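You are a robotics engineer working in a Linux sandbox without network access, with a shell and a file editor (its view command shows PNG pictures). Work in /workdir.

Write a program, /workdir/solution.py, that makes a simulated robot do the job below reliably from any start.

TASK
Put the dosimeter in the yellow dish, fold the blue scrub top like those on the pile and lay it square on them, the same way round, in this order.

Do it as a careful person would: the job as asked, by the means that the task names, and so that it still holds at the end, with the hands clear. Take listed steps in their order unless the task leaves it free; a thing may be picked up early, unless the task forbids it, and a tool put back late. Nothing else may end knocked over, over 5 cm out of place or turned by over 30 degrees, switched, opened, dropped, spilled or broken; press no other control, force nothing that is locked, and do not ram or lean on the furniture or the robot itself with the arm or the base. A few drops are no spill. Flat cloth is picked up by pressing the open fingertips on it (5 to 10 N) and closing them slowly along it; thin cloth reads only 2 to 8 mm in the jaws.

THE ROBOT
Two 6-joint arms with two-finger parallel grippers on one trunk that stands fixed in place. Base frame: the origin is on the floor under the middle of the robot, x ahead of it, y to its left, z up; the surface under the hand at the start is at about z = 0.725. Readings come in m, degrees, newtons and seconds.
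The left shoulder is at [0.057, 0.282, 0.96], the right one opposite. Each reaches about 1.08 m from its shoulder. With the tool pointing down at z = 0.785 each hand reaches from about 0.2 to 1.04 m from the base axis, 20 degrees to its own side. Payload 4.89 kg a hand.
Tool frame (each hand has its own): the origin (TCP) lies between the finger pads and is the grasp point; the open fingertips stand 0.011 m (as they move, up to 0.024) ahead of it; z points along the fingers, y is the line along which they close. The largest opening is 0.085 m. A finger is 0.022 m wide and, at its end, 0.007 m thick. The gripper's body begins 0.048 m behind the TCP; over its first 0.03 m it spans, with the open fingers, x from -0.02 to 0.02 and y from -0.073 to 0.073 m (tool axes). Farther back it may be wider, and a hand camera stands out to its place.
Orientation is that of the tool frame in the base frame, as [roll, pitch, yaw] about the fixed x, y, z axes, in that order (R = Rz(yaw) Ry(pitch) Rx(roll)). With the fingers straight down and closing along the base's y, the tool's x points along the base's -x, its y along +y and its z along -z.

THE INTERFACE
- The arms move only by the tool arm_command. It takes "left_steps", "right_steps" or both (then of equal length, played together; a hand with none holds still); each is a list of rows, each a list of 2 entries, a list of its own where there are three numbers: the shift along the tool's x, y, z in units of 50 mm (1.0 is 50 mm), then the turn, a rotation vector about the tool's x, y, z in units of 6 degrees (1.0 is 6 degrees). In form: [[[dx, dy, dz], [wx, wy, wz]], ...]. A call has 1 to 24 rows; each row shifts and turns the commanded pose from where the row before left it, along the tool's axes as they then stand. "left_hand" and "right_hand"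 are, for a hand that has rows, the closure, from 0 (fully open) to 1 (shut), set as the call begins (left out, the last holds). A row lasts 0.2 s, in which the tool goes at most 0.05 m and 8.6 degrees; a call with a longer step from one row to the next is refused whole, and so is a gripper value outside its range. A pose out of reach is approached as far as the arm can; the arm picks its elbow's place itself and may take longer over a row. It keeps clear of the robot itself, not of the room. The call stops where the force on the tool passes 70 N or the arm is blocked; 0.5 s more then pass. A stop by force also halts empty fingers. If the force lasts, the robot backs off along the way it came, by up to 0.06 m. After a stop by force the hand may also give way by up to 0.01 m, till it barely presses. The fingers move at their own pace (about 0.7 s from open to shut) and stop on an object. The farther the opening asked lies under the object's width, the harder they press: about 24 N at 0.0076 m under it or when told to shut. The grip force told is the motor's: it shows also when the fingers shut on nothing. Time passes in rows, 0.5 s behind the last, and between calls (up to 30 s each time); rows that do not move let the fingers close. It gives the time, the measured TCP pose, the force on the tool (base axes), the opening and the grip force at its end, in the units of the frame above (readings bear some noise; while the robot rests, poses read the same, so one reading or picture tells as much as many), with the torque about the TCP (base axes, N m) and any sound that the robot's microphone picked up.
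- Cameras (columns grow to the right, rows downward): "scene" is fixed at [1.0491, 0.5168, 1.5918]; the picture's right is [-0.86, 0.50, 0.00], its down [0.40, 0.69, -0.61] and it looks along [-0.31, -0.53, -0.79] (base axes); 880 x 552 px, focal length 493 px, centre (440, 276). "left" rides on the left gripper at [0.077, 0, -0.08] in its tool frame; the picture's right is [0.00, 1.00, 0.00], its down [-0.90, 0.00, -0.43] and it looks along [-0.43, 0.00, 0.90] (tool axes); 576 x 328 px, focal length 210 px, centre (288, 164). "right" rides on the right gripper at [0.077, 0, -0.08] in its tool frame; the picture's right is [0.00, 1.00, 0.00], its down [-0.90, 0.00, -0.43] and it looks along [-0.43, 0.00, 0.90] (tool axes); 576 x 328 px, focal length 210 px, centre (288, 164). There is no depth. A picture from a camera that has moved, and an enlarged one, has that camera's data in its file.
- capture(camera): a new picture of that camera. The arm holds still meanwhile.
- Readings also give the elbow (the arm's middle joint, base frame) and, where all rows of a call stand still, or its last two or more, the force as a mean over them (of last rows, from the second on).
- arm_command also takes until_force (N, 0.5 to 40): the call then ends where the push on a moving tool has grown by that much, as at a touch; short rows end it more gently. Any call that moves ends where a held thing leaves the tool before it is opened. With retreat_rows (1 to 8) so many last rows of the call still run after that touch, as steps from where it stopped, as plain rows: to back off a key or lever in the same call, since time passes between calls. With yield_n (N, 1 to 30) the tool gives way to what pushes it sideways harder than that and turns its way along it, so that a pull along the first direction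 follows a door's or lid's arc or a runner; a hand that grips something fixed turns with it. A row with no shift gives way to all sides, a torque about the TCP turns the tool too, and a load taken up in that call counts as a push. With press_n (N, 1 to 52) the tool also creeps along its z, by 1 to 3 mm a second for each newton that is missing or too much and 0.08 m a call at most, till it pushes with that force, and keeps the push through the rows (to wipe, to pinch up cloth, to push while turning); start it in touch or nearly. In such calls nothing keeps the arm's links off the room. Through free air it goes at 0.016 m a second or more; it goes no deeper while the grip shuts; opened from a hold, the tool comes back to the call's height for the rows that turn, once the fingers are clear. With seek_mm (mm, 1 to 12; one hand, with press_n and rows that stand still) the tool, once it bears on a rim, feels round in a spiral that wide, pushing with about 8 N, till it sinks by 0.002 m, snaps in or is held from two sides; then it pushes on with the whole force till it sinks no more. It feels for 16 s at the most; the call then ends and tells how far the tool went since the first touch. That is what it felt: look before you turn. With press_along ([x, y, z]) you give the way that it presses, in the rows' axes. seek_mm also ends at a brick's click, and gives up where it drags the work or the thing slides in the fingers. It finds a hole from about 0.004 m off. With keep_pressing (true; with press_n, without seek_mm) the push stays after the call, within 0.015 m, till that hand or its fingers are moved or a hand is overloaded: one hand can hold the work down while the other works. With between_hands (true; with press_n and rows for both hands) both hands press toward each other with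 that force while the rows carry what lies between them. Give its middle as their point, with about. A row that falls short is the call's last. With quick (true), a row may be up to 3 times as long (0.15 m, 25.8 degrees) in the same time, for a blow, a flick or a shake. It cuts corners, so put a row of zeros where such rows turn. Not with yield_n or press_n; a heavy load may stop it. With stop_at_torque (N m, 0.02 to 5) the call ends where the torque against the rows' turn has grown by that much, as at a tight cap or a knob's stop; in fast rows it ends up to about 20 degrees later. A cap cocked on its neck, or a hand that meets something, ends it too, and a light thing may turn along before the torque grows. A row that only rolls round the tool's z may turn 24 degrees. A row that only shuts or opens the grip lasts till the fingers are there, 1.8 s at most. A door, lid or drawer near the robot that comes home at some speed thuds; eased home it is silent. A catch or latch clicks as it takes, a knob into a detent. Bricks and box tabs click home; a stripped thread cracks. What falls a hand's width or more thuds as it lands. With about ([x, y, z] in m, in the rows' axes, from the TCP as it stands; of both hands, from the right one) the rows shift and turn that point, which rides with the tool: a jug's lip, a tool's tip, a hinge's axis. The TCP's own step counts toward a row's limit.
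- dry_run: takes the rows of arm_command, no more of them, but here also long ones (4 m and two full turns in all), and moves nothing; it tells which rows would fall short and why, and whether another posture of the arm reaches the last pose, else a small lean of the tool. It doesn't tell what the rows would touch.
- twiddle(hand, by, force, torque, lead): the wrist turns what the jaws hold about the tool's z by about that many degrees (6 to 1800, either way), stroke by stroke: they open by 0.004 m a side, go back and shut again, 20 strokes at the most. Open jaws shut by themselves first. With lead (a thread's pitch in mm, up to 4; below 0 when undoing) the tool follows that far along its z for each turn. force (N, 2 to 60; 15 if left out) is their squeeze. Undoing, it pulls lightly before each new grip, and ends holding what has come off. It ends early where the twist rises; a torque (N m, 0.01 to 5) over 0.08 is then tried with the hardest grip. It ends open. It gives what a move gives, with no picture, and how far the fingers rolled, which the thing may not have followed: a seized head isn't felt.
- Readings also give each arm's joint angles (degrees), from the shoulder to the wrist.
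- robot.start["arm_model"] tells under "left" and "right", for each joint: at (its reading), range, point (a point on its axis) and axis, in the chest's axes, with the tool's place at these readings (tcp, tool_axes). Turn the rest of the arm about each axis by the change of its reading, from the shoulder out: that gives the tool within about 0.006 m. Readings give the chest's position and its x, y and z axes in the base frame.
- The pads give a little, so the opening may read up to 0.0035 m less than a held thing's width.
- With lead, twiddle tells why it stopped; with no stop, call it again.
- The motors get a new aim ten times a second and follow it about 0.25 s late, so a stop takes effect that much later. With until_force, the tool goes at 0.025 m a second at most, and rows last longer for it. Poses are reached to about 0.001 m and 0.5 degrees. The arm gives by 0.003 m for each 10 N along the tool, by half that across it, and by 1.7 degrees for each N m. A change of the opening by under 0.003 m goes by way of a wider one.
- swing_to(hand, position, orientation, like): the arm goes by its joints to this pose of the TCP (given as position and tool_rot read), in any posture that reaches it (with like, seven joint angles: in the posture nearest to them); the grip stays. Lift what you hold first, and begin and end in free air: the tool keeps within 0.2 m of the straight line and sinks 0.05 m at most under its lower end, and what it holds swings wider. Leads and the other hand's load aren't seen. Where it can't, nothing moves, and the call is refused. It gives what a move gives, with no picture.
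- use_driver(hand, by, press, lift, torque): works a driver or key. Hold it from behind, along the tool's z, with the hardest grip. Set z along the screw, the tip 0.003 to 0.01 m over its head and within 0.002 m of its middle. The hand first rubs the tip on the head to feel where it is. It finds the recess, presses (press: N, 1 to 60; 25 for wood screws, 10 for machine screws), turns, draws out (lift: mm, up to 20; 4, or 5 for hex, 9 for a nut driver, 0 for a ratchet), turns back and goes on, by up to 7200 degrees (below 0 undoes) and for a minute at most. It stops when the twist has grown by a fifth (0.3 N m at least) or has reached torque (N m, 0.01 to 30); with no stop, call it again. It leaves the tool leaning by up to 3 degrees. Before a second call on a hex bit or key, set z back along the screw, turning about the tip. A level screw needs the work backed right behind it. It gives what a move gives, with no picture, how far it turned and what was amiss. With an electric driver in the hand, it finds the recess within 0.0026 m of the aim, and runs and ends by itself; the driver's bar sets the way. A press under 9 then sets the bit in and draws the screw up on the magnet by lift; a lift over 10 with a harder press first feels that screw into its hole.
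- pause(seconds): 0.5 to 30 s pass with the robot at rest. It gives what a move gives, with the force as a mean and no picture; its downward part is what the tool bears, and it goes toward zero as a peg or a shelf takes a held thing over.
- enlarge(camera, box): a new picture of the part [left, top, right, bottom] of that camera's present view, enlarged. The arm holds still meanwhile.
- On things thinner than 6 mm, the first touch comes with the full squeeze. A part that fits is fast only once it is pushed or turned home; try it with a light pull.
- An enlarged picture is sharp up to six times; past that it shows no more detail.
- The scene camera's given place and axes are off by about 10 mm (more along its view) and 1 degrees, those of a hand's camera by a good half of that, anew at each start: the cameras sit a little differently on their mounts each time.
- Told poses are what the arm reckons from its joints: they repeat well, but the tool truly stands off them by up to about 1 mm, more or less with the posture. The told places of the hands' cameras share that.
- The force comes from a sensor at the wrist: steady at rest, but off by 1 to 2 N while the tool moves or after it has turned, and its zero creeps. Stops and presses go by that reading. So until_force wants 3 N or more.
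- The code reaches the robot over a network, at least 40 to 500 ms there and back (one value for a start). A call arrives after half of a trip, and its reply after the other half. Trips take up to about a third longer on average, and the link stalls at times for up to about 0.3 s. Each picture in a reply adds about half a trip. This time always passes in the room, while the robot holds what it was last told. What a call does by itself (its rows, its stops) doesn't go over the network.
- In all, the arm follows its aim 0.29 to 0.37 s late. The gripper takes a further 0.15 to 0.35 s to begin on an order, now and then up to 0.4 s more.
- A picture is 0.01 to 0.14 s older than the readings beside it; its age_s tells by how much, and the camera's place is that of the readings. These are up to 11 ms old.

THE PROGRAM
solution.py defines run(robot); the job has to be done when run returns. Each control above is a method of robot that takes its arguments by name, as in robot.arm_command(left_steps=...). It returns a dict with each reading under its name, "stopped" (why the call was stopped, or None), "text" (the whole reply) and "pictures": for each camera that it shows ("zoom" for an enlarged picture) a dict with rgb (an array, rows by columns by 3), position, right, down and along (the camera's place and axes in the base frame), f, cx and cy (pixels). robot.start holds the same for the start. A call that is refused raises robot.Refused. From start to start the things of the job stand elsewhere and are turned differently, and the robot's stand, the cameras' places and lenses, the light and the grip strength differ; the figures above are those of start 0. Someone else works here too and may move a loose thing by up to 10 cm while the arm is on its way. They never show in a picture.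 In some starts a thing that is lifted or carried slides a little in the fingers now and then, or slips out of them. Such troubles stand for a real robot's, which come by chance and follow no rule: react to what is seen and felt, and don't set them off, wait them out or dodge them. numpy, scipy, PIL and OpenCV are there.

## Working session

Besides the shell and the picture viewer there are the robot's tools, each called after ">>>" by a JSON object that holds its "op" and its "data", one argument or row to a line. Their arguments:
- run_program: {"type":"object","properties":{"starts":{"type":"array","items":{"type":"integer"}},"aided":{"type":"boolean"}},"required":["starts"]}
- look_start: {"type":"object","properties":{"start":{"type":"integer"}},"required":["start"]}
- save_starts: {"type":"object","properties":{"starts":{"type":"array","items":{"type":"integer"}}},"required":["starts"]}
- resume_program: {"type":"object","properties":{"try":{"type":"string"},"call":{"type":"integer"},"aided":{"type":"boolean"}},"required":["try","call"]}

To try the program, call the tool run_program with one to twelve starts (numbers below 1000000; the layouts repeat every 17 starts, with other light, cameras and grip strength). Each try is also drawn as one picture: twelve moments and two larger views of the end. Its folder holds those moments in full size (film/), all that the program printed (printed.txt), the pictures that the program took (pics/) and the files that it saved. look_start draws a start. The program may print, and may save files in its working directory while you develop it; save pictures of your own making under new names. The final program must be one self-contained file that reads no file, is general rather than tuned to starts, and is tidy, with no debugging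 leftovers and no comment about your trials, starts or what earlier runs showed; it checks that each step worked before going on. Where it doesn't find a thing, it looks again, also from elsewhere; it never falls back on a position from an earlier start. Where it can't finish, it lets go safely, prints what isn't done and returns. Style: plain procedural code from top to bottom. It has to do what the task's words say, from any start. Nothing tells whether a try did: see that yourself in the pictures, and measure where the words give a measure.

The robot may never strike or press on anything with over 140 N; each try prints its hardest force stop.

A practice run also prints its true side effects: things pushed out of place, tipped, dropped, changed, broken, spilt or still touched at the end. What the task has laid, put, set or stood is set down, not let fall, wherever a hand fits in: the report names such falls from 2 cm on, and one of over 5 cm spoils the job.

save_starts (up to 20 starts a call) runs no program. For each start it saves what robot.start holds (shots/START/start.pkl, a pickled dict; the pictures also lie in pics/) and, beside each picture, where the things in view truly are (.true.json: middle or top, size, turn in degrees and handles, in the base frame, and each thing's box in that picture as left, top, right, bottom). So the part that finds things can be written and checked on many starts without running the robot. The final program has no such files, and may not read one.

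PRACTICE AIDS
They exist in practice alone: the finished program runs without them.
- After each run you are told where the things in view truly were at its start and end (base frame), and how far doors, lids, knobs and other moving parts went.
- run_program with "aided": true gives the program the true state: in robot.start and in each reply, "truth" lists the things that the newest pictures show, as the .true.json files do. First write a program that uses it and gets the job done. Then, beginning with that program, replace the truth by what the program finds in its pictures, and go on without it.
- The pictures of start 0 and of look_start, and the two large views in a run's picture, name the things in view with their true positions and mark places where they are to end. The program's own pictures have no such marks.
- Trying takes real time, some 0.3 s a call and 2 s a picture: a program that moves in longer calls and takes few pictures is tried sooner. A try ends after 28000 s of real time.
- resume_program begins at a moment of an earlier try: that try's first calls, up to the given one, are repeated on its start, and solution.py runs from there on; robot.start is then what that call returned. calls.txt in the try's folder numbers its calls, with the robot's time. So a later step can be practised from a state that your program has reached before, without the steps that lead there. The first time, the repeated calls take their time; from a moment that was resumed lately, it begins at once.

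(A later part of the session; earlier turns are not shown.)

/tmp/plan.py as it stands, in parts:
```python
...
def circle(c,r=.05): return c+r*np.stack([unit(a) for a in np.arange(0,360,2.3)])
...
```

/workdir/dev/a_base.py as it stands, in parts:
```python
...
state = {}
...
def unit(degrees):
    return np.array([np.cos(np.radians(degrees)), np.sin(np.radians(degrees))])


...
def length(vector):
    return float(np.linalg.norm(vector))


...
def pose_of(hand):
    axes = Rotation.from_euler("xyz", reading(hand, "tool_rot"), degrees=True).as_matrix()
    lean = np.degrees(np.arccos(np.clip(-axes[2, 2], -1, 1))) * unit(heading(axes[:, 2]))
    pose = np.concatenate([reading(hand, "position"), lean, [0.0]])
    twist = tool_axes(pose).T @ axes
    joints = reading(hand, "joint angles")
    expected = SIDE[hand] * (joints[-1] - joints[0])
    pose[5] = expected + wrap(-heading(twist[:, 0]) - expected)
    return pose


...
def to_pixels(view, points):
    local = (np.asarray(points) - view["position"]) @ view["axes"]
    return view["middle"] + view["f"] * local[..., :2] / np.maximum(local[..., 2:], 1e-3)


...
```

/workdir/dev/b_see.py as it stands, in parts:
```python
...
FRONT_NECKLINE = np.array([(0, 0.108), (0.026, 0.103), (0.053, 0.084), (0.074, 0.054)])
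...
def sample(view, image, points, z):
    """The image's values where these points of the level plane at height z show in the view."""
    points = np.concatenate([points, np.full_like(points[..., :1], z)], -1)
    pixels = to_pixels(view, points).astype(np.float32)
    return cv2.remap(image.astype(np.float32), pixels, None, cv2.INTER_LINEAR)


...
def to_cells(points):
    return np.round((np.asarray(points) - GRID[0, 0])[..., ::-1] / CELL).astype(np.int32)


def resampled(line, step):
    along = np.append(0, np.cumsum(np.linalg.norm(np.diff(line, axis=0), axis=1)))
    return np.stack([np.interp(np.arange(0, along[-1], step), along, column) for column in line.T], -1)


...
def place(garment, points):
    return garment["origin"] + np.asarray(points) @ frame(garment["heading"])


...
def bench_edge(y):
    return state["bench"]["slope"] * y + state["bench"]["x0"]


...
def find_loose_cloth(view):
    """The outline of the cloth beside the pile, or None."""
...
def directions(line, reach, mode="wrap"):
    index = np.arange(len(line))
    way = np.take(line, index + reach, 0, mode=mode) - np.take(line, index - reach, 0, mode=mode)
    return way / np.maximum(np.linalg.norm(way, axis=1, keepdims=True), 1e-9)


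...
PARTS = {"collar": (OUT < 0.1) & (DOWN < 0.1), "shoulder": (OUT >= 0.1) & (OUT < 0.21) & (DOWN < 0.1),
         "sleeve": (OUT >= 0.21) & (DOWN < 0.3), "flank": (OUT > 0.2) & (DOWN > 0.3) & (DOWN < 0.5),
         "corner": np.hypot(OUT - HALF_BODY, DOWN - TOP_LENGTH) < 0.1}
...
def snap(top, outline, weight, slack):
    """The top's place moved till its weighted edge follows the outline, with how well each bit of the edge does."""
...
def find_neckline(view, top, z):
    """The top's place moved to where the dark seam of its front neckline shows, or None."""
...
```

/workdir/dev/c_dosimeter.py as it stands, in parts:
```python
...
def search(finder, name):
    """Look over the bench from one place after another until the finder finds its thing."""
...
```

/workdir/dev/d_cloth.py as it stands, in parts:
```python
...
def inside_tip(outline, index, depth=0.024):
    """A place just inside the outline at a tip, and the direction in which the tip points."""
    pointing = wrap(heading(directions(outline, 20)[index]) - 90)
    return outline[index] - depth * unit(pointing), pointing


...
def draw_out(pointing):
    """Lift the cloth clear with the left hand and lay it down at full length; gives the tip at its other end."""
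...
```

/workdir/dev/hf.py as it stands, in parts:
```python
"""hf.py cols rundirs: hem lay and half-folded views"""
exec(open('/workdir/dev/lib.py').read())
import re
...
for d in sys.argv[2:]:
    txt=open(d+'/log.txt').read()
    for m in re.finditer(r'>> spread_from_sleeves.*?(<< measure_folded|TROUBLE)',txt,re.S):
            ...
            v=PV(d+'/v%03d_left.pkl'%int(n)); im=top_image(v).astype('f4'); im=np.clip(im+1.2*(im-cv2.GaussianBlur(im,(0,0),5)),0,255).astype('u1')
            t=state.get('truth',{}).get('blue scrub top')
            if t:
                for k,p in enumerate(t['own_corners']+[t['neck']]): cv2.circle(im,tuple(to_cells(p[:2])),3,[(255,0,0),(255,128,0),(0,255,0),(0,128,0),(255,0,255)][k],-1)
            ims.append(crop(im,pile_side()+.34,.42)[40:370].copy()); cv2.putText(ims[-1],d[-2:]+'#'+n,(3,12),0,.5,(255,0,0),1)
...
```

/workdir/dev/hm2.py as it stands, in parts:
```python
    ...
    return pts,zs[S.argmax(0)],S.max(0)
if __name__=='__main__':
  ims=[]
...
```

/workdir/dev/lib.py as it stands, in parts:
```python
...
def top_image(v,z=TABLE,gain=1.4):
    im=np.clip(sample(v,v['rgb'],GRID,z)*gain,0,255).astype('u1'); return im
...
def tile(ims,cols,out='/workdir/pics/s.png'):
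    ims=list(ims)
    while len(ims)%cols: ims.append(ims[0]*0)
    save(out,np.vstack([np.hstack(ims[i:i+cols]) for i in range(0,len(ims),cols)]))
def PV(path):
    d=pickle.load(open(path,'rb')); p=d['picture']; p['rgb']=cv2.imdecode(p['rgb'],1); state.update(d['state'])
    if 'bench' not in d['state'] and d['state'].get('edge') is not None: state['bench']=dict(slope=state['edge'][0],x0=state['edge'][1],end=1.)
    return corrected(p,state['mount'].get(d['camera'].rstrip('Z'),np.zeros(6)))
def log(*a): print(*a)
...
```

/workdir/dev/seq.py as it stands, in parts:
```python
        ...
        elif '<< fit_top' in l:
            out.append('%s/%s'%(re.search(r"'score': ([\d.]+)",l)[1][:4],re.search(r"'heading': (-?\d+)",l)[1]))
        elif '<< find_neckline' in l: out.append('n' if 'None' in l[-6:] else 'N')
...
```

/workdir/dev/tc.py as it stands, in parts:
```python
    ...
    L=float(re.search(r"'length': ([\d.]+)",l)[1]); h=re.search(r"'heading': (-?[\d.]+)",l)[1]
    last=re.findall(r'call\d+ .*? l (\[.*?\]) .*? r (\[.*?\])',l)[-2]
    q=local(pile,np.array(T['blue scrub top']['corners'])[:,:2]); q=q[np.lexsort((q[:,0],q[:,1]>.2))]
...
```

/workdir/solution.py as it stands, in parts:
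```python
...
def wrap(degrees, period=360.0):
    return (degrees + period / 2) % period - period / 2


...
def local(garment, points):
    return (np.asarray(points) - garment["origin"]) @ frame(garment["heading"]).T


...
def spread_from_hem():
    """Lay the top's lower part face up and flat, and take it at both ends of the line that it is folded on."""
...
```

View /workdir/pics/s.png

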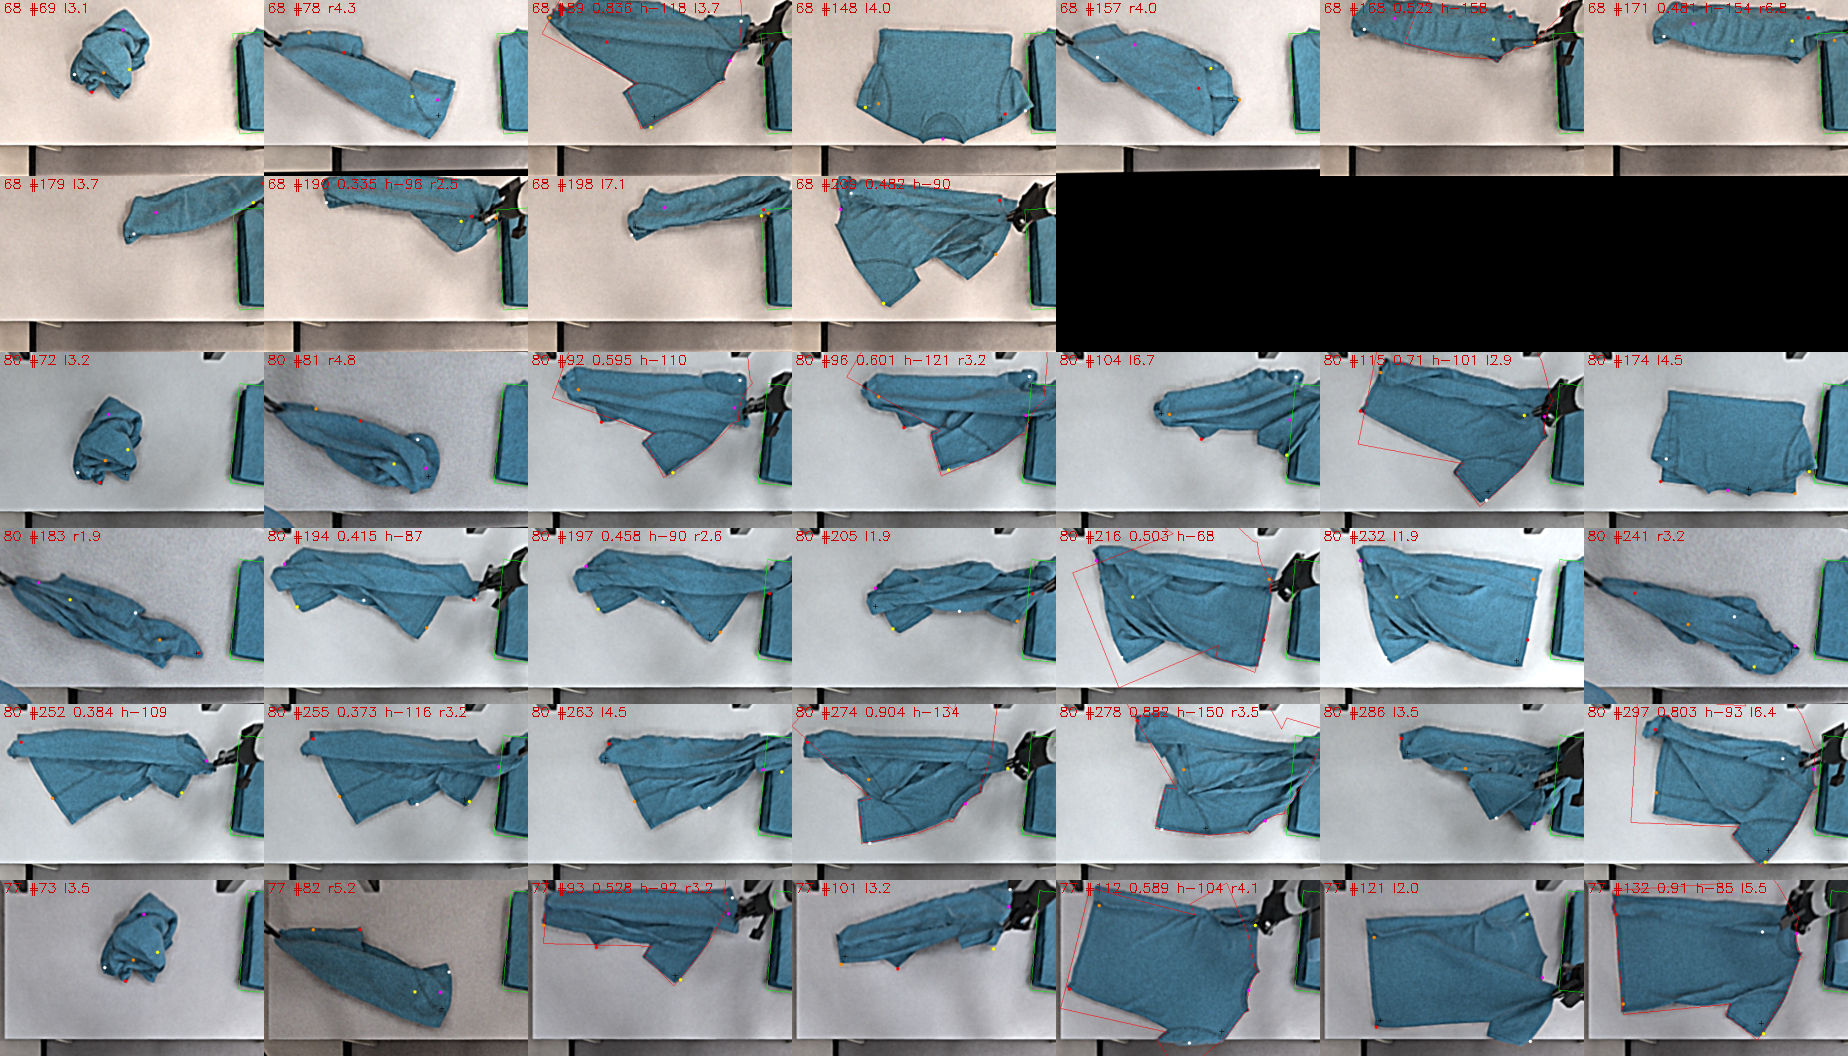

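```bash
cd /workdir; cat > dev/dr.py <<'E'
"""dr.py rundirs: tips at the draw_out"""
exec(open('/workdir/dev/lib.py').read())
import re
ims=[]
for d in sys.argv[1:]:
    txt=open(d+'/log.txt').read()
    for k,m in enumerate(re.finditer(r">> draw_out.*?pic(\d+) right\b",txt,re.S)):
        if 'TROUBLE' in m[0]: continue
        v=PV(d+'/v%03d_right.pkl'%int(m[1])); o=find_loose_cloth(v); im=top_image(v).astype('f4'); im=np.clip(im+1.2*(im-cv2.GaussianBlur(im,(0,0),5)),0,255).astype('u1')
        L=np.array(eval(re.findall(r' l (\[.*?\])',m[0])[-1]))[:2]
        far=np.linalg.norm(o-L,axis=1); p=inside_tip(o,far.argmax())[0]
        q=inside_tip(o,(o@unit(-78)).argmax())[0]
        t=state['truth']['blue scrub top']
        for j,x in enumerate(t['own_corners']+[t['neck']]): cv2.circle(im,tuple(to_cells(x[:2])),2,[(255,0,0),(255,128,0),(255,255,0),(255,255,255),(255,0,255)][j],-1)
        cv2.drawMarker(im,tuple(to_cells(p)),(0,0,0),0,9); cv2.drawMarker(im,tuple(to_cells(q)),(0,255,0),1,9)
        sc=re.search(r"'score': ([\d.]+)",txt[m.end():])
        c=to_cells(p+[0.02,.06]); im=cv2.getRectSubPix(im,(170,170),(float(c[0]),float(c[1])))[::-1,::-1].copy()
        cv2.putText(im,'%s.%d %s'%(d[-2:],k,sc and sc[1]),(2,12),0,.42,(255,0,0),1); ims.append((k>0,im))
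tile([i for _,i in sorted(ims,key=lambda x:x[0])],9)
E
python3 dev/dr.py runs/0{15,18,19,20}_start*
```

```text
(no output)
```

View /workdir/pics/s.png

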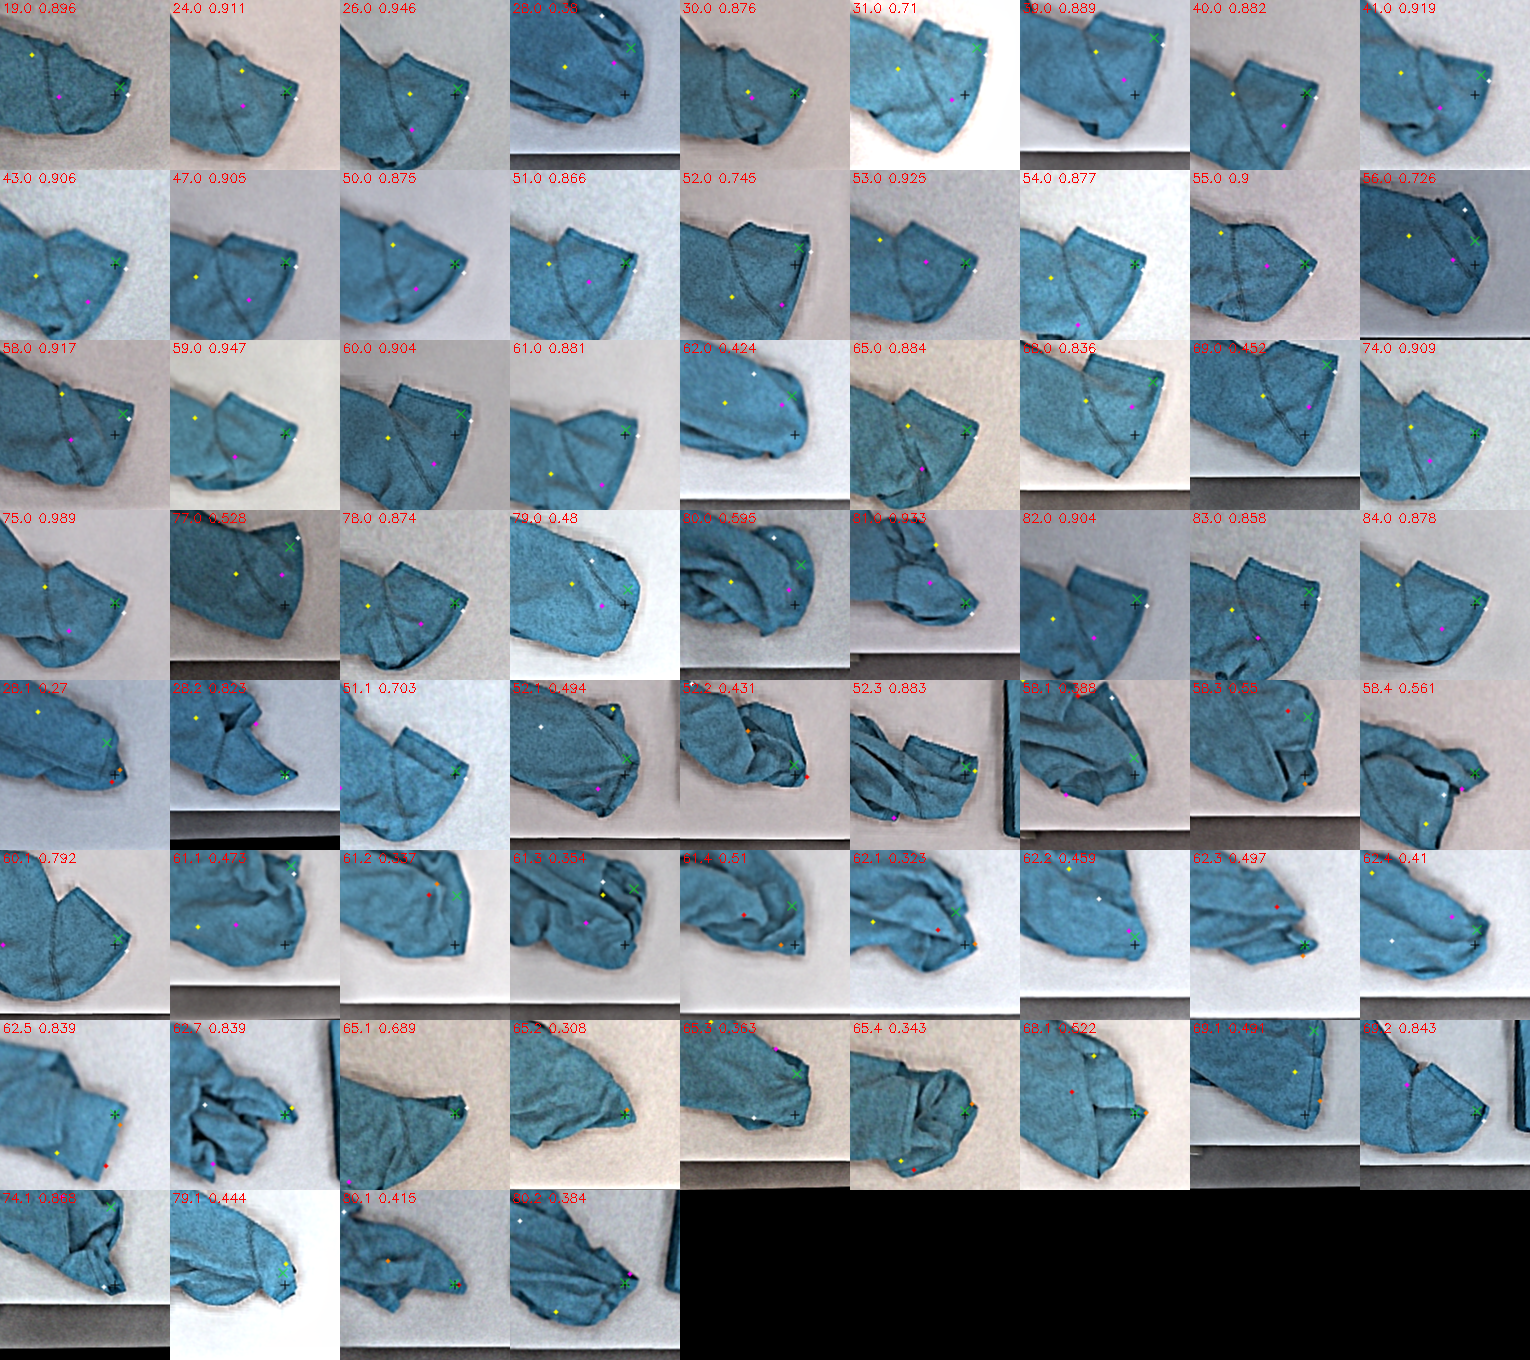

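```bash
cd /workdir; cat > dev/nk.py <<'E'
"""nk.py rundirs: neckline checks in open_out"""
exec(open('/workdir/dev/lib.py').read())
import re
from numpy import array
def scores(view,top,z,mask):
    seam = resampled(np.vstack([FRONT_NECKLINE[:0:-1] * [-1, 1], FRONT_NECKLINE]), 0.003)
    outward = directions(seam, 3, "clip") @ [[0, 1], [-1, 0]]
    shifts = np.array(list(itertools.product(np.arange(-0.039, 0.04, 0.0015), repeat=2)))
    seams = np.vstack([seam * [narrowed, 1] + shifts[:, None] for narrowed in (1.0, 0.89)])
    blur = 0.0013 * view["f"] / length(np.append(top["origin"], z) - view["position"])
    shades = cv2.GaussianBlur(np.log(view["rgb"][..., 1:].mean(2) + 1), (0, 0), blur)
    on, beside, inner = (sample(view, shades, place(top, seams + out * outward), z) for out in (0, 0.007,-0.007))
    c=beside-on
    if mask==1: c=np.where(np.abs(c)<.35,c,0)
    if mask==2:
        r,_,b=cv2.GaussianBlur(view['rgb'].astype('f4'),(0,0),1.5).transpose(2,0,1); cloth=ndimage.binary_erosion((b-r)/(b+r+12)>0.6*np.percentile((b-r)/(b+r+12),90),iterations=4)
        c=c*sample(view,cloth,place(top,seams),z)*sample(view,cloth,place(top,seams+.007*outward),z)
    contrasts = np.median(ndimage.gaussian_filter1d(c, 2, axis=1), axis=1)
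    return contrasts.max(),place(top,seams[contrasts.argmax()])
if __name__=='__main__':
  ims=[]
  for d in sys.argv[1:]:
    txt=open(d+'/log.txt').read()
    for m in re.finditer(r"pic(\d+) leftZ[^\n]*\n[^\n]*>> find_neckline[^\n]*'origin': (array\(.*?\)), 'heading': (-?[\d.]+)[^\n]* (0\.7\d+)\n",txt):
        v=PV(d+'/v%03d_leftZ.pkl'%int(m[1])); top={'origin':eval(m[2]),'heading':float(m[3])}; z=float(m[4])
        S=[scores(v,top,z,k) for k in range(3)]
        if z>.73: print(d[-2:],'fold',np.round([s[0] for s in S],3)); continue
        im=np.clip(v['rgb']*1.5,0,255).astype('u1')
        for s,col in zip(S[::2],[(255,0,0),(255,255,0)]):
            for p in to_pixels(v,np.column_stack([s[1],[z]*len(s[1])]))[::6]: cv2.circle(im,tuple(np.round(p).astype(int)),3,col,-1)
        h,w=im.shape[:2]; im=cv2.resize(im[:,w//2-h//2:w//2+h//2],(190,190),interpolation=cv2.INTER_AREA)
        cv2.putText(im,'%s#%s'%(d[-2:],m[1]),(2,12),0,.42,(255,0,0),1); cv2.putText(im,' '.join('%.3f'%s[0] for s in S),(2,184),0,.42,(255,0,0),1); ims.append((S[2][0],im))
  tile([i for _,i in sorted(ims,key=lambda x:x[0])],9)
E
python3 dev/nk.py runs/0{15,18,19,20}_start* | paste - - - -
```

```text
19 fold [0.152 0.152 0.152]	24 fold [0.141 0.141 0.141]	26 fold [0.16 0.16 0.16]	30 fold [0.157 0.157 0.157]
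39 fold [0.139 0.133 0.139]	40 fold [0.159 0.159 0.159]	43 fold [0.123 0.123 0.123]	47 fold [0.149 0.149 0.149]
50 fold [0.175 0.175 0.175]	51 fold [0.157 0.157 0.157]	51 fold [0.143 0.143 0.143]	52 fold [0.152 0.152 0.152]
53 fold [0.144 0.144 0.144]	54 fold [0.153 0.153 0.153]	55 fold [0.181 0.174 0.181]	56 fold [0.15 0.15 0.15]
58 fold [0.151 0.151 0.151]	58 fold [0.155 0.155 0.155]	59 fold [0.157 0.157 0.157]	60 fold [0.141 0.141 0.141]
60 fold [0.146 0.146 0.146]	61 fold [0.14 0.14 0.14]	65 fold [0.174 0.174 0.174]	68 fold [0.161 0.161 0.161]
69 fold [0.159 0.159 0.159]	74 fold [0.16 0.16 0.16]	74 fold [0.142 0.128 0.142]	75 fold [0.151 0.151 0.151]
77 fold [0.121 0.119 0.121]	78 fold [0.139 0.139 0.139]	80 fold [0.043 0.043 0.039]	80 fold [0.129 0.129 0.129]
81 fold [0.159 0.159 0.159]	82 fold [0.14 0.14 0.14]	83 fold [0.163 0.161 0.163]	84 fold [0.157 0.157 0.157]
```

View /workdir/pics/s.png

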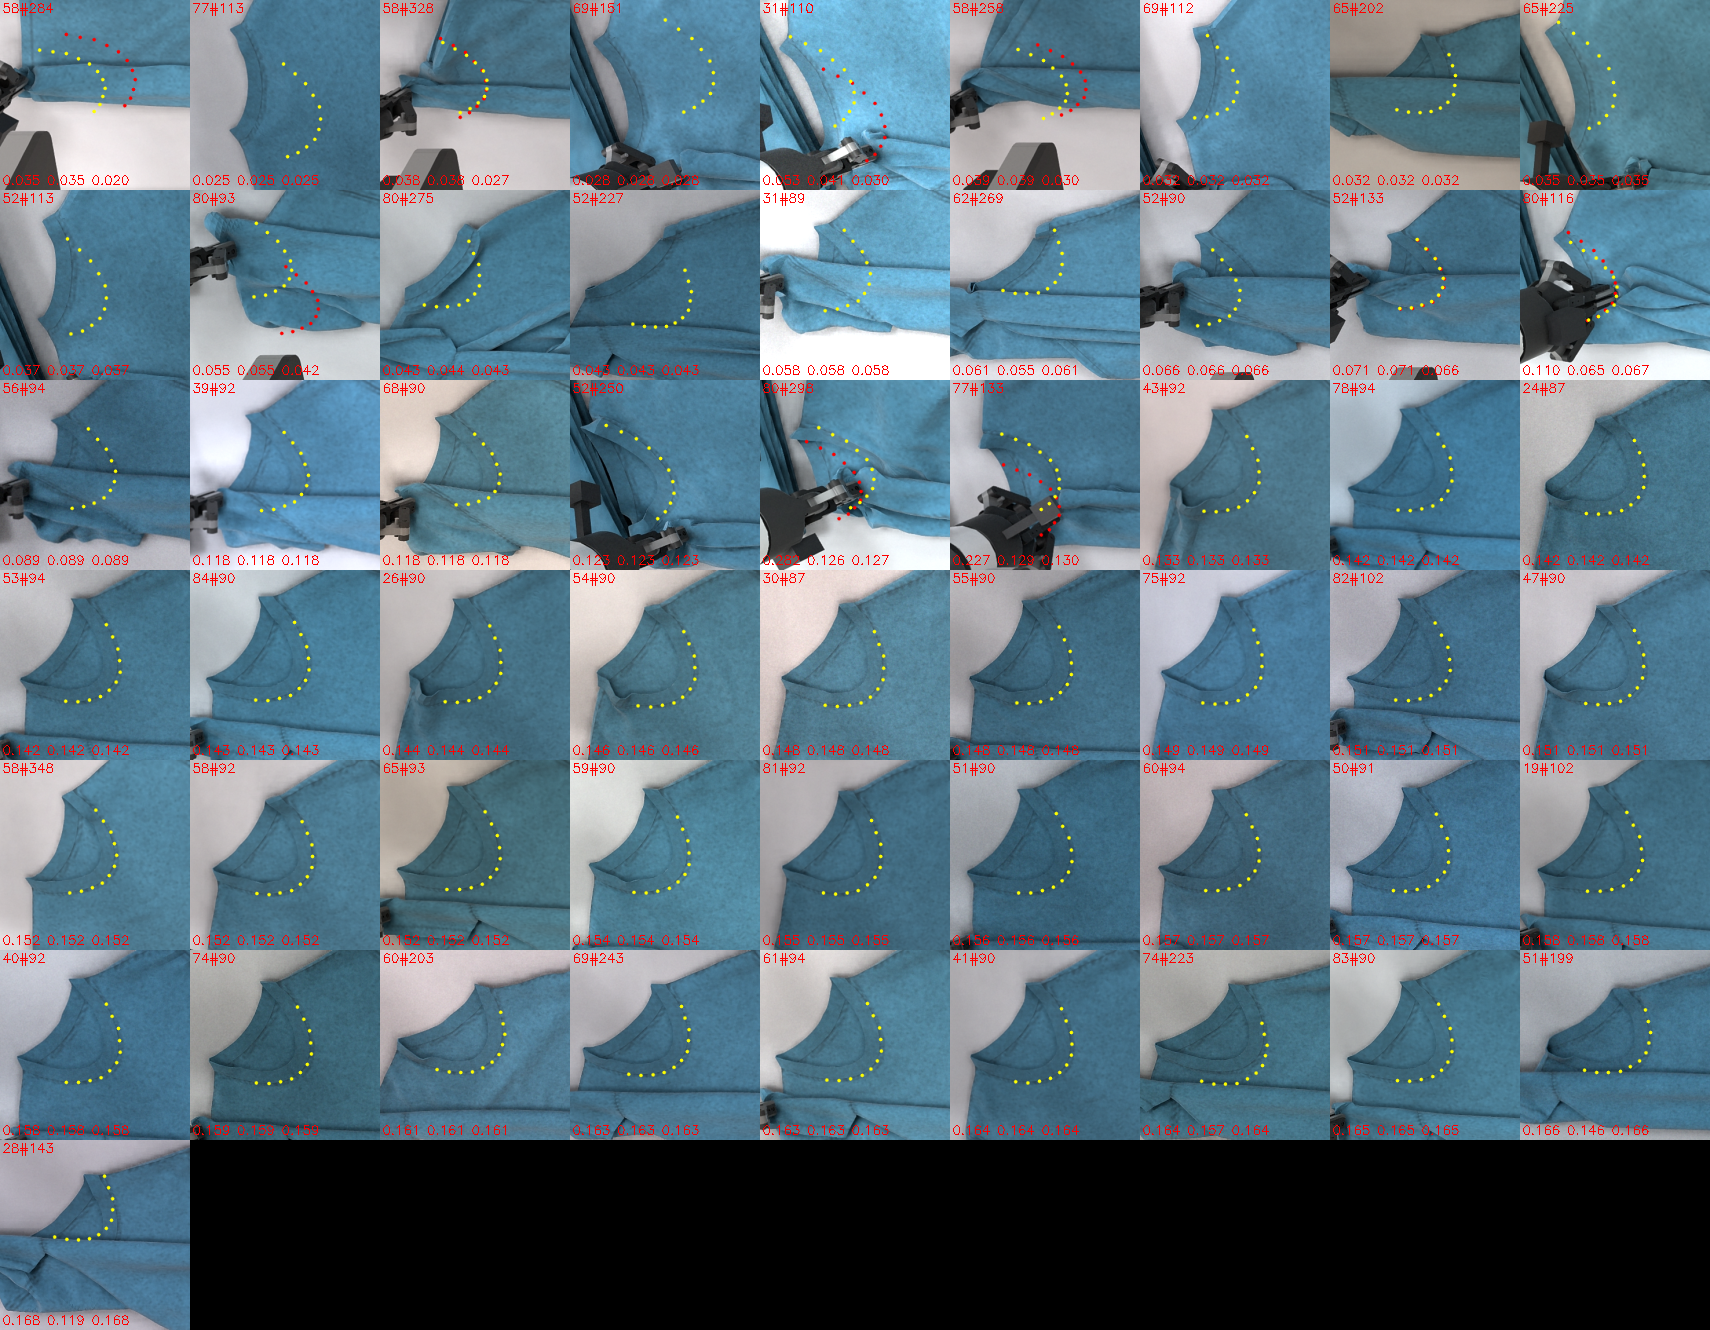

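```bash
cd /workdir; cat > dev/fl.py <<'E'
exec(open('/workdir/dev/lib.py').read())
import re
from numpy import array
rows=[]
for d in sys.argv[1:]:
    txt=open(d+'/log.txt').read(); H=float(re.search(r'HEM_TO_FOLD = [\d.]+, ([\d.]+)',open(d+'/solution.py').read())[1])
    for m in re.finditer(r'>> spread_from_hem.*?(<< find_neckline[^\n]*|TROUBLE)',txt,re.S):
        if 'TROUBLE' in m[0]: continue
        ev=lambda n:[eval(x) for x in re.findall(r'<< %s (.*)'%n,m[0])]
        df,fe=ev('drag_flat'),ev('far_edge'); ns=re.findall(r'pic(\d+) left\b',m[0])
        PV(d+'/v%03d_left.pkl'%int(ns[0])); t=state['truth']['blue scrub top']; hemc=local(fe[0],array(t['own_corners'])[:2,:2]); hemc=hemc[hemc[:,0].argsort(),1]
        PV(d+'/v%03d_left.pkl'%int(ns[1])); t=state['truth']['blue scrub top']; Lt=-local(fe[1],t['neck'][:2])[1]+.016
        nk=ev('find_neckline')[0]; L=nk and -local(fe[1],nk['origin'])[1]
        off=local(df[0],fe[0]['origin'])[1]; h2=local(fe[1],array(t['own_corners'])[:2,:2]); h2=-h2[h2[:,0].argsort(),1]
        print(d[-2:],'off %.3f'%off,'turn %.1f'%wrap(fe[0]['heading']-df[0]['heading']),'hemc',hemc.round(3),'w %.3f'%fe[0]['width'],'Ltrue %.3f'%(Lt+H-.286),'Lmeas-Lt %.3f'%((L or Lt)-Lt),'hem under',h2.round(3),'w2 %.3f'%fe[1]['width'],'aside %.3f'%local(fe[1],t['neck'][:2])[0]); rows.append((off,Lt+H-.286))
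r=array(rows); p=np.polyfit(*r.T,1); print(p,r[:,1].std(),(r[:,1]-np.polyval(p,r[:,0])).std(),r.mean(0))
E
python3 dev/fl.py runs/0{18,19,20}_start*
```

```text
39 off 0.005 turn -3.9 hemc [-0.056 -0.015] w 0.460 Ltrue 0.384 Lmeas-Lt -0.004 hem under [0.304 0.274] w2 0.492 aside -0.010
40 off 0.015 turn 4.2 hemc [-0.027 -0.052] w 0.468 Ltrue 0.381 Lmeas-Lt -0.010 hem under [0.312 0.309] w2 0.490 aside -0.009
43 off 0.011 turn -3.6 hemc [-0.055 -0.014] w 0.464 Ltrue 0.374 Lmeas-Lt 0.012 hem under [0.31  0.275] w2 0.492 aside -0.007
47 off 0.029 turn 1.4 hemc [-0.049 -0.05 ] w 0.478 Ltrue 0.375 Lmeas-Lt 0.002 hem under [0.313 0.314] w2 0.495 aside -0.001
50 off 0.019 turn -0.3 hemc [-0.046 -0.035] w 0.461 Ltrue 0.364 Lmeas-Lt 0.002 hem under [0.329 0.319] w2 0.492 aside -0.001
51 off 0.026 turn 0.8 hemc [-0.044 -0.051] w 0.472 Ltrue 0.362 Lmeas-Lt 0.002 hem under [0.337 0.316] w2 0.498 aside -0.018
51 off 0.032 turn 0.5 hemc [-0.06  -0.054] w 0.447 Ltrue 0.353 Lmeas-Lt 0.010 hem under [0.305 0.319] w2 0.483 aside -0.013
52 off 0.026 turn -0.0 hemc [-0.044 -0.056] w 0.461 Ltrue 0.373 Lmeas-Lt -0.012 hem under [0.33  0.317] w2 0.489 aside -0.002
53 off 0.025 turn -1.3 hemc [-0.053 -0.033] w 0.449 Ltrue 0.364 Lmeas-Lt 0.010 hem under [0.323 0.299] w2 0.484 aside 0.006
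54 off 0.030 turn 2.2 hemc [-0.039 -0.053] w 0.474 Ltrue 0.362 Lmeas-Lt 0.004 hem under [0.329 0.316] w2 0.496 aside -0.012
55 off 0.029 turn 1.4 hemc [-0.052 -0.051] w 0.476 Ltrue 0.363 Lmeas-Lt 0.011 hem under [0.326 0.324] w2 0.491 aside -0.017
56 off 0.028 turn 1.2 hemc [-0.044 -0.053] w 0.473 Ltrue 0.359 Lmeas-Lt 0.004 hem under [0.331 0.313] w2 0.497 aside -0.012
58 off 0.024 turn -0.5 hemc [-0.068 -0.037] w 0.466 Ltrue 0.354 Lmeas-Lt 0.009 hem under [0.326 0.321] w2 0.492 aside -0.007
58 off 0.027 turn 1.7 hemc [-0.051 -0.05 ] w 0.460 Ltrue 0.355 Lmeas-Lt -0.012 hem under [0.332 0.338] w2 0.492 aside -0.000
59 off 0.025 turn -1.1 hemc [-0.055 -0.037] w 0.460 Ltrue 0.359 Lmeas-Lt 0.008 hem under [0.324 0.312] w2 0.493 aside -0.011
60 off 0.022 turn -1.1 hemc [-0.054 -0.043] w 0.467 Ltrue 0.381 Lmeas-Lt -0.008 hem under [0.32  0.303] w2 0.492 aside -0.008
60 off 0.011 turn -2.5 hemc [-0.085 -0.03 ] w 0.477 Ltrue 0.373 Lmeas-Lt 0.011 hem under [0.319 0.296] w2 0.492 aside -0.010
61 off 0.015 turn -2.2 hemc [-0.054 -0.027] w 0.467 Ltrue 0.373 Lmeas-Lt 0.009 hem under [0.315 0.28 ] w2 0.486 aside -0.008
65 off 0.017 turn -1.0 hemc [-0.044 -0.033] w 0.468 Ltrue 0.360 Lmeas-Lt 0.007 hem under [0.329 0.299] w2 0.495 aside -0.011
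68 off 0.012 turn -4.1 hemc [-0.051 -0.017] w 0.467 Ltrue 0.404 Lmeas-Lt 0.000 hem under [0.267 0.29 ] w2 0.482 aside 0.002
69 off 0.030 turn 0.4 hemc [-0.053 -0.048] w 0.468 Ltrue 0.370 Lmeas-Lt -0.001 hem under [0.325 0.312] w2 0.495 aside -0.001
74 off 0.021 turn 4.6 hemc [-0.025 -0.057] w 0.460 Ltrue 0.363 Lmeas-Lt 0.006 hem under [0.317 0.302] w2 0.484 aside -0.027
74 off 0.007 turn 0.5 hemc [-0.018 -0.026] w 0.450 Ltrue 0.368 Lmeas-Lt 0.019 hem under [0.311 0.293] w2 0.479 aside -0.012
75 off 0.021 turn -0.3 hemc [-0.051 -0.042] w 0.474 Ltrue 0.368 Lmeas-Lt 0.003 hem under [0.322 0.317] w2 0.496 aside -0.001
77 off 0.014 turn -2.8 hemc [-0.038 -0.032] w 0.426 Ltrue 0.358 Lmeas-Lt 0.028 hem under [0.293 0.291] w2 0.460 aside 0.030
78 off 0.029 turn 1.5 hemc [-0.04  -0.052] w 0.469 Ltrue 0.353 Lmeas-Lt 0.005 hem under [0.33 0.33] w2 0.498 aside -0.005
80 off 0.038 turn 0.8 hemc [-0.065 -0.058] w 0.463 Ltrue 0.351 Lmeas-Lt 0.000 hem under [0.326 0.323] w2 0.495 aside 0.000
80 off 0.018 turn 0.1 hemc [-0.045 -0.044] w 0.463 Ltrue 0.366 Lmeas-Lt 0.004 hem under [0.328 0.312] w2 0.488 aside -0.006
81 off 0.027 turn 2.3 hemc [-0.056 -0.048] w 0.466 Ltrue 0.360 Lmeas-Lt 0.004 hem under [0.328 0.317] w2 0.493 aside -0.012
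82 off 0.017 turn -2.7 hemc [-0.052 -0.023] w 0.465 Ltrue 0.368 Lmeas-Lt 0.005 hem under [0.328 0.297] w2 0.491 aside -0.009
83 off 0.020 turn -2.0 hemc [-0.052 -0.031] w 0.466 Ltrue 0.363 Lmeas-Lt 0.008 hem under [0.327 0.301] w2 0.495 aside -0.019
84 off 0.018 turn 0.1 hemc [-0.054 -0.043] w 0.467 Ltrue 0.371 Lmeas-Lt 0.007 hem under [0.326 0.293] w2 0.487 aside -0.006
[-0.82010208  0.38424109] 0.010746585781570946 0.008712828909126488 [0.02146776 0.36663534]
```

```bash
cd /workdir; cat > dev/nk2.py <<'E'
"""nk2.py rundirs: neckline accuracy"""
exec(open('/workdir/dev/lib.py').read())
import re
from numpy import array
def scores(view,top,z):
    seam = resampled(np.vstack([FRONT_NECKLINE[:0:-1] * [-1, 1], FRONT_NECKLINE]), 0.003)
    outward = directions(seam, 3, "clip") @ [[0, 1], [-1, 0]]
    shifts = np.array(list(itertools.product(np.arange(-0.039, 0.04, 0.0015), repeat=2)))
    seams = np.vstack([seam * [narrowed, 1] + shifts[:, None] for narrowed in (1.0, 0.89)])
    blur = 0.0013 * view["f"] / length(np.append(top["origin"], z) - view["position"])
    shades = cv2.GaussianBlur(np.log(view["rgb"][..., 1:].mean(2) + 1), (0, 0), blur)
    s={out:sample(view, shades, place(top, seams + out/1000 * outward), z) for out in (0, 7,-8,14)}
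    cl=lambda c:np.median(ndimage.gaussian_filter1d(np.where(np.abs(c)<.35,c,0), 2, axis=1), axis=1)
    a=cl(s[7]-s[0]); b=cl(s[7]-s[-8]); c=cl(np.minimum(s[7],s[14])-s[0]); S=np.tile(shifts,(2,1))
    return [(x.max(),place(top,S[x.argmax()])) for x in (a,a+b,c,a+1.5*S[:,1])]
E={'fold':[],'pile':[]}
for d in sys.argv[1:]:
    txt=open(d+'/log.txt').read()
    for m in re.finditer(r">> find_neckline[^\n]*'origin': (array\(.*?\)), 'heading': (-?[\d.]+)[^\n]* (0\.7\d+)\n",txt):
        z=float(m[3])
        if z<.73: continue
        k='fold' if z<.75 else 'pile'; cam='left' if k=='fold' else 'right'
        n=re.findall(r'pic(\d+) %sZ'%cam,txt[:m.start()])[-1 if k=='fold' else -3]
        v=PV(d+'/v%03d_%sZ.pkl'%(int(n),cam)); top={'origin':eval(m[1]),'heading':float(m[2])}
        S=scores(v,top,z)
        if S[0][0]<.07: continue
        t=local(top,state['truth']['blue scrub top']['neck'][:2])-[0,.016]
        E[k].append([[s[0],*(local(top,s[1])-t)*100] for s in S])
np.set_printoptions(precision=1,suppress=True,linewidth=250)
for k,e in E.items():
    e=array(e)
    for j in range(4): print(k,j,'min %.3f'%e[:,j,0].min(),'mean',e[:,j,1:].mean(0),'sd',e[:,j,1:].std(0).round(2).tolist(),np.sort(e[:,j,2]))
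E
python3 dev/nk2.py runs/0{15,18,19,20}_start*
```

```text
fold 0 min 0.119 mean [-0.5 -0.4] sd [0.78, 0.84] [-2.9 -2.1 -1.2 -1.1 -1.1 -1.1 -1.  -1.  -0.9 -0.8 -0.8 -0.7 -0.7 -0.7 -0.7 -0.6 -0.5 -0.5 -0.4 -0.4 -0.4 -0.4 -0.3 -0.2 -0.2 -0.1 -0.1  0.2  0.4  0.4  0.8  0.9  1.   1.2  1.2]
fold 1 min 0.206 mean [-0.3  0. ] sd [0.76, 0.75] [-2.1 -0.9 -0.9 -0.8 -0.8 -0.7 -0.7 -0.7 -0.6 -0.6 -0.6 -0.3 -0.2 -0.1 -0.1 -0.   0.   0.1  0.1  0.2  0.3  0.3  0.3  0.3  0.4  0.4  0.4  0.6  0.7  0.7  0.9  1.1  1.2  1.4  1.4]
fold 2 min 0.103 mean [-0.5 -0.5] sd [0.74, 0.79] [-2.7 -2.1 -1.3 -1.2 -1.1 -1.1 -1.  -0.9 -0.8 -0.8 -0.8 -0.8 -0.7 -0.7 -0.6 -0.5 -0.5 -0.4 -0.4 -0.4 -0.4 -0.3 -0.3 -0.3 -0.2 -0.2 -0.1  0.1  0.2  0.4  0.4  0.8  0.9  0.9  1.2]
fold 3 min 0.092 mean [-0.4 -0.3] sd [0.78, 0.8] [-2.9 -1.1 -1.1 -1.1 -1.  -1.  -0.9 -0.8 -0.8 -0.7 -0.7 -0.7 -0.7 -0.6 -0.5 -0.5 -0.4 -0.4 -0.4 -0.4 -0.3 -0.2 -0.2 -0.1 -0.1 -0.   0.1  0.2  0.4  0.7  0.8  0.9  1.   1.2  1.4]
pile 0 min 0.106 mean [-0.4 -0.6] sd [0.64, 0.63] [-2.6 -1.6 -1.5 -1.5 -1.4 -1.4 -1.2 -1.2 -1.1 -1.  -1.  -1.  -1.  -0.9 -0.9 -0.8 -0.7 -0.6 -0.6 -0.5 -0.5 -0.5 -0.5 -0.5 -0.4 -0.4 -0.4 -0.3 -0.2 -0.2 -0.2 -0.2 -0.1 -0.1 -0.   0.1  0.3  0.3  0.6  0.6]
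pile 1 min 0.171 mean [-0.4 -0.4] sd [0.62, 0.77] [-2.6 -2.2 -1.6 -1.5 -1.5 -1.4 -1.1 -0.8 -0.8 -0.7 -0.6 -0.6 -0.5 -0.5 -0.4 -0.4 -0.4 -0.4 -0.4 -0.3 -0.3 -0.3 -0.3 -0.2 -0.2 -0.2 -0.2 -0.2 -0.1 -0.1 -0.1 -0.  -0.   0.1  0.3  0.4  0.7  1.   1.   1. ]
pile 2 min 0.098 mean [-0.4 -0.6] sd [0.66, 0.62] [-1.8 -1.5 -1.5 -1.5 -1.4 -1.4 -1.3 -1.2 -1.2 -1.1 -1.1 -1.  -1.  -1.  -0.9 -0.9 -0.7 -0.7 -0.6 -0.5 -0.5 -0.5 -0.5 -0.5 -0.5 -0.5 -0.5 -0.4 -0.2 -0.2 -0.2 -0.1 -0.1 -0.   0.1  0.2  0.3  0.6  0.6  0.7]
pile 3 min 0.089 mean [-0.4 -0.5] sd [0.5, 0.59] [-1.6 -1.5 -1.5 -1.5 -1.2 -1.1 -1.  -1.  -1.  -1.  -0.9 -0.9 -0.8 -0.8 -0.6 -0.6 -0.6 -0.6 -0.5 -0.5 -0.5 -0.5 -0.5 -0.4 -0.4 -0.4 -0.3 -0.2 -0.2 -0.2 -0.1 -0.1 -0.1 -0.   0.1  0.3  0.4  0.6  0.7  0.9]
```

```bash
cd /workdir; cat > dev/nk3.py <<'E'
exec(open('/workdir/dev/lib.py').read())
import re
from numpy import array
E=[]
np.set_printoptions(precision=1,suppress=True,linewidth=250)
for d in sys.argv[1:]:
    txt=open(d+'/log.txt').read()
    for m in re.finditer(r">> find_neckline[^\n]* 0\.737\n[^\n]*'origin': (array\(.*?\)), 'heading': (-?[\d.]+)",txt):
        n=re.findall(r'pic(\d+) left\b',txt[:m.start()])[-1]
        v=PV(d+'/v%03d_left.pkl'%int(n)); top={'origin':eval(m[1]),'heading':float(m[2])}; o=find_loose_cloth(v)
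        t=local(top,state['truth']['blue scrub top']['neck'][:2])-[0,.016]
        s=snap(top,o,PARTS['collar']*1.,.012)
        P=local(top,o); tipsy=[]
        for sd in (1,-1):
            Q=P[(np.abs(P[:,0]*sd-.074)<.04)]; tipsy.append(Q[Q[:,1].argmin()])
        E.append([-t*100,(local(top,s['origin'])-t)*100,(np.mean(tipsy,0)-t)*100]); print(d[-2:],np.ravel(E[-1]),'%.2f %.1f'%(s['score'],wrap(s['heading']-top['heading'])),'edge %.3f'%(top['origin'][0]-bench_edge(top['origin'][1])))
e=array(E)
for j in range(3): print(j,'mean',e[:,j].mean(0),'sd',e[:,j].std(0).round(2).tolist())
E
python3 dev/nk3.py runs/0{15,18,19,20}_start*
```

```text
19 [-1.6 -0.1 -0.5  0.2 -0.2  0.3] 0.20 -2.2 edge 0.047
24 [-1.   1.  -0.4  0.4 -0.3  0.8] 0.18 3.6 edge 0.020
26 [-0.1 -0.2 -0.1  0.1 -0.1  0. ] 0.20 -2.1 edge 0.030
30 [ 0.1  0.5 -0.   0.   0.1  0.1] 0.20 -0.5 edge 0.039
39 [-1.7  0.4 -0.8  0.3 -0.2  0.7] 0.17 -4.6 edge 0.019
40 [ 0.5  1.   0.   0.3 -0.3  0.7] 0.19 -1.4 edge 0.035
43 [-1.3 -1.2 -0.2  0.  -0.3 -0.2] 0.18 -1.6 edge 0.011
47 [-0.2 -0.2 -0.   0.   0.1 -0.2] 0.19 -0.7 edge 0.028
50 [ 0.  -0.2 -0.1 -0.  -0.1  0.1] 0.20 -0.9 edge 0.037
51 [ 0.  -0.2 -0.   0.1  0.   0.1] 0.20 -3.5 edge 0.051
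51 [ 2.  -1.   0.6  0.2  0.6  0.2] 0.20 0.6 edge 0.043
52 [-1.   1.2 -0.6  0.4 -0.7  0.9] 0.17 -1.3 edge 0.056
53 [-1.1 -1.  -0.2 -0.  -0.1 -0.1] 0.19 -0.7 edge 0.032
54 [ 0.1 -0.4  0.  -0.   0.  -0.2] 0.19 -1.9 edge 0.046
55 [-1.3 -1.1 -0.2  0.  -0.1  0. ] 0.20 -4.1 edge 0.044
56 [-0.2 -0.4  0.1  0.   0.2 -0. ] 0.20 -3.3 edge 0.049
58 [-0.9 -0.9 -0.2 -0.  -0.3 -0.1] 0.19 -1.9 edge 0.042
58 [ 0.3  1.2  0.4  0.1 -0.2  0.9] 0.14 -0.4 edge 0.066
59 [-0.7 -0.8 -0.2  0.  -0.2 -0.2] 0.20 -3.8 edge 0.040
60 [-0.3  0.8 -0.4  0.3 -0.2  0.5] 0.20 -2.4 edge 0.038
60 [-1.1 -1.1 -0.3  0.  -0.3 -0.2] 0.19 -2.3 edge 0.025
61 [-1.1 -0.9 -0.3  0.1 -0.3 -0.1] 0.19 -2.7 edge 0.035
65 [-0.1 -0.7 -0.2 -0.  -0.2 -0.3] 0.18 -3.3 edge 0.037
68 [-0.4 -0.   0.   0.1  0.   0.1] 0.20 0.7 edge 0.009
69 [-0.3  0.1  0.2  0.1  0.3  0. ] 0.20 -1.6 edge 0.043
74 [ 0.1 -0.6 -0.4 -0.1 -0.3 -0.3] 0.19 -5.0 edge 0.035
74 [-0.8 -1.9 -0.  -0.2  0.  -0.4] 0.19 -2.5 edge 0.023
75 [-0.  -0.3 -0.1 -0.  -0.2 -0.1] 0.20 -0.3 edge 0.040
77 [-2.1 -2.8  0.1 -0.   0.  -0.1] 0.19 1.7 edge 0.014
78 [ 0.1 -0.5  0.  -0.   0.1  0. ] 0.19 -0.6 edge 0.061
80 [-1.  -0.4 -0.1  0.1  0.   0.1] 0.19 -2.3 edge 0.044
81 [-0.1 -0.4 -0.1 -0.   0.  -0.1] 0.20 -2.7 edge 0.046
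82 [-1.  -0.5 -0.3  0.  -0.3 -0.2] 0.19 -3.1 edge 0.035
83 [-0.7 -0.8 -0.2 -0.1 -0.1 -0.1] 0.20 -4.8 edge 0.040
84 [-1.  -0.7 -0.2 -0.  -0.2 -0.2] 0.19 -2.7 edge 0.035
0 mean [-0.5 -0.4] sd [0.75, 0.83]
1 mean [-0.1  0.1] sd [0.26, 0.14]
2 mean [-0.1  0.1] sd [0.22, 0.35]
```

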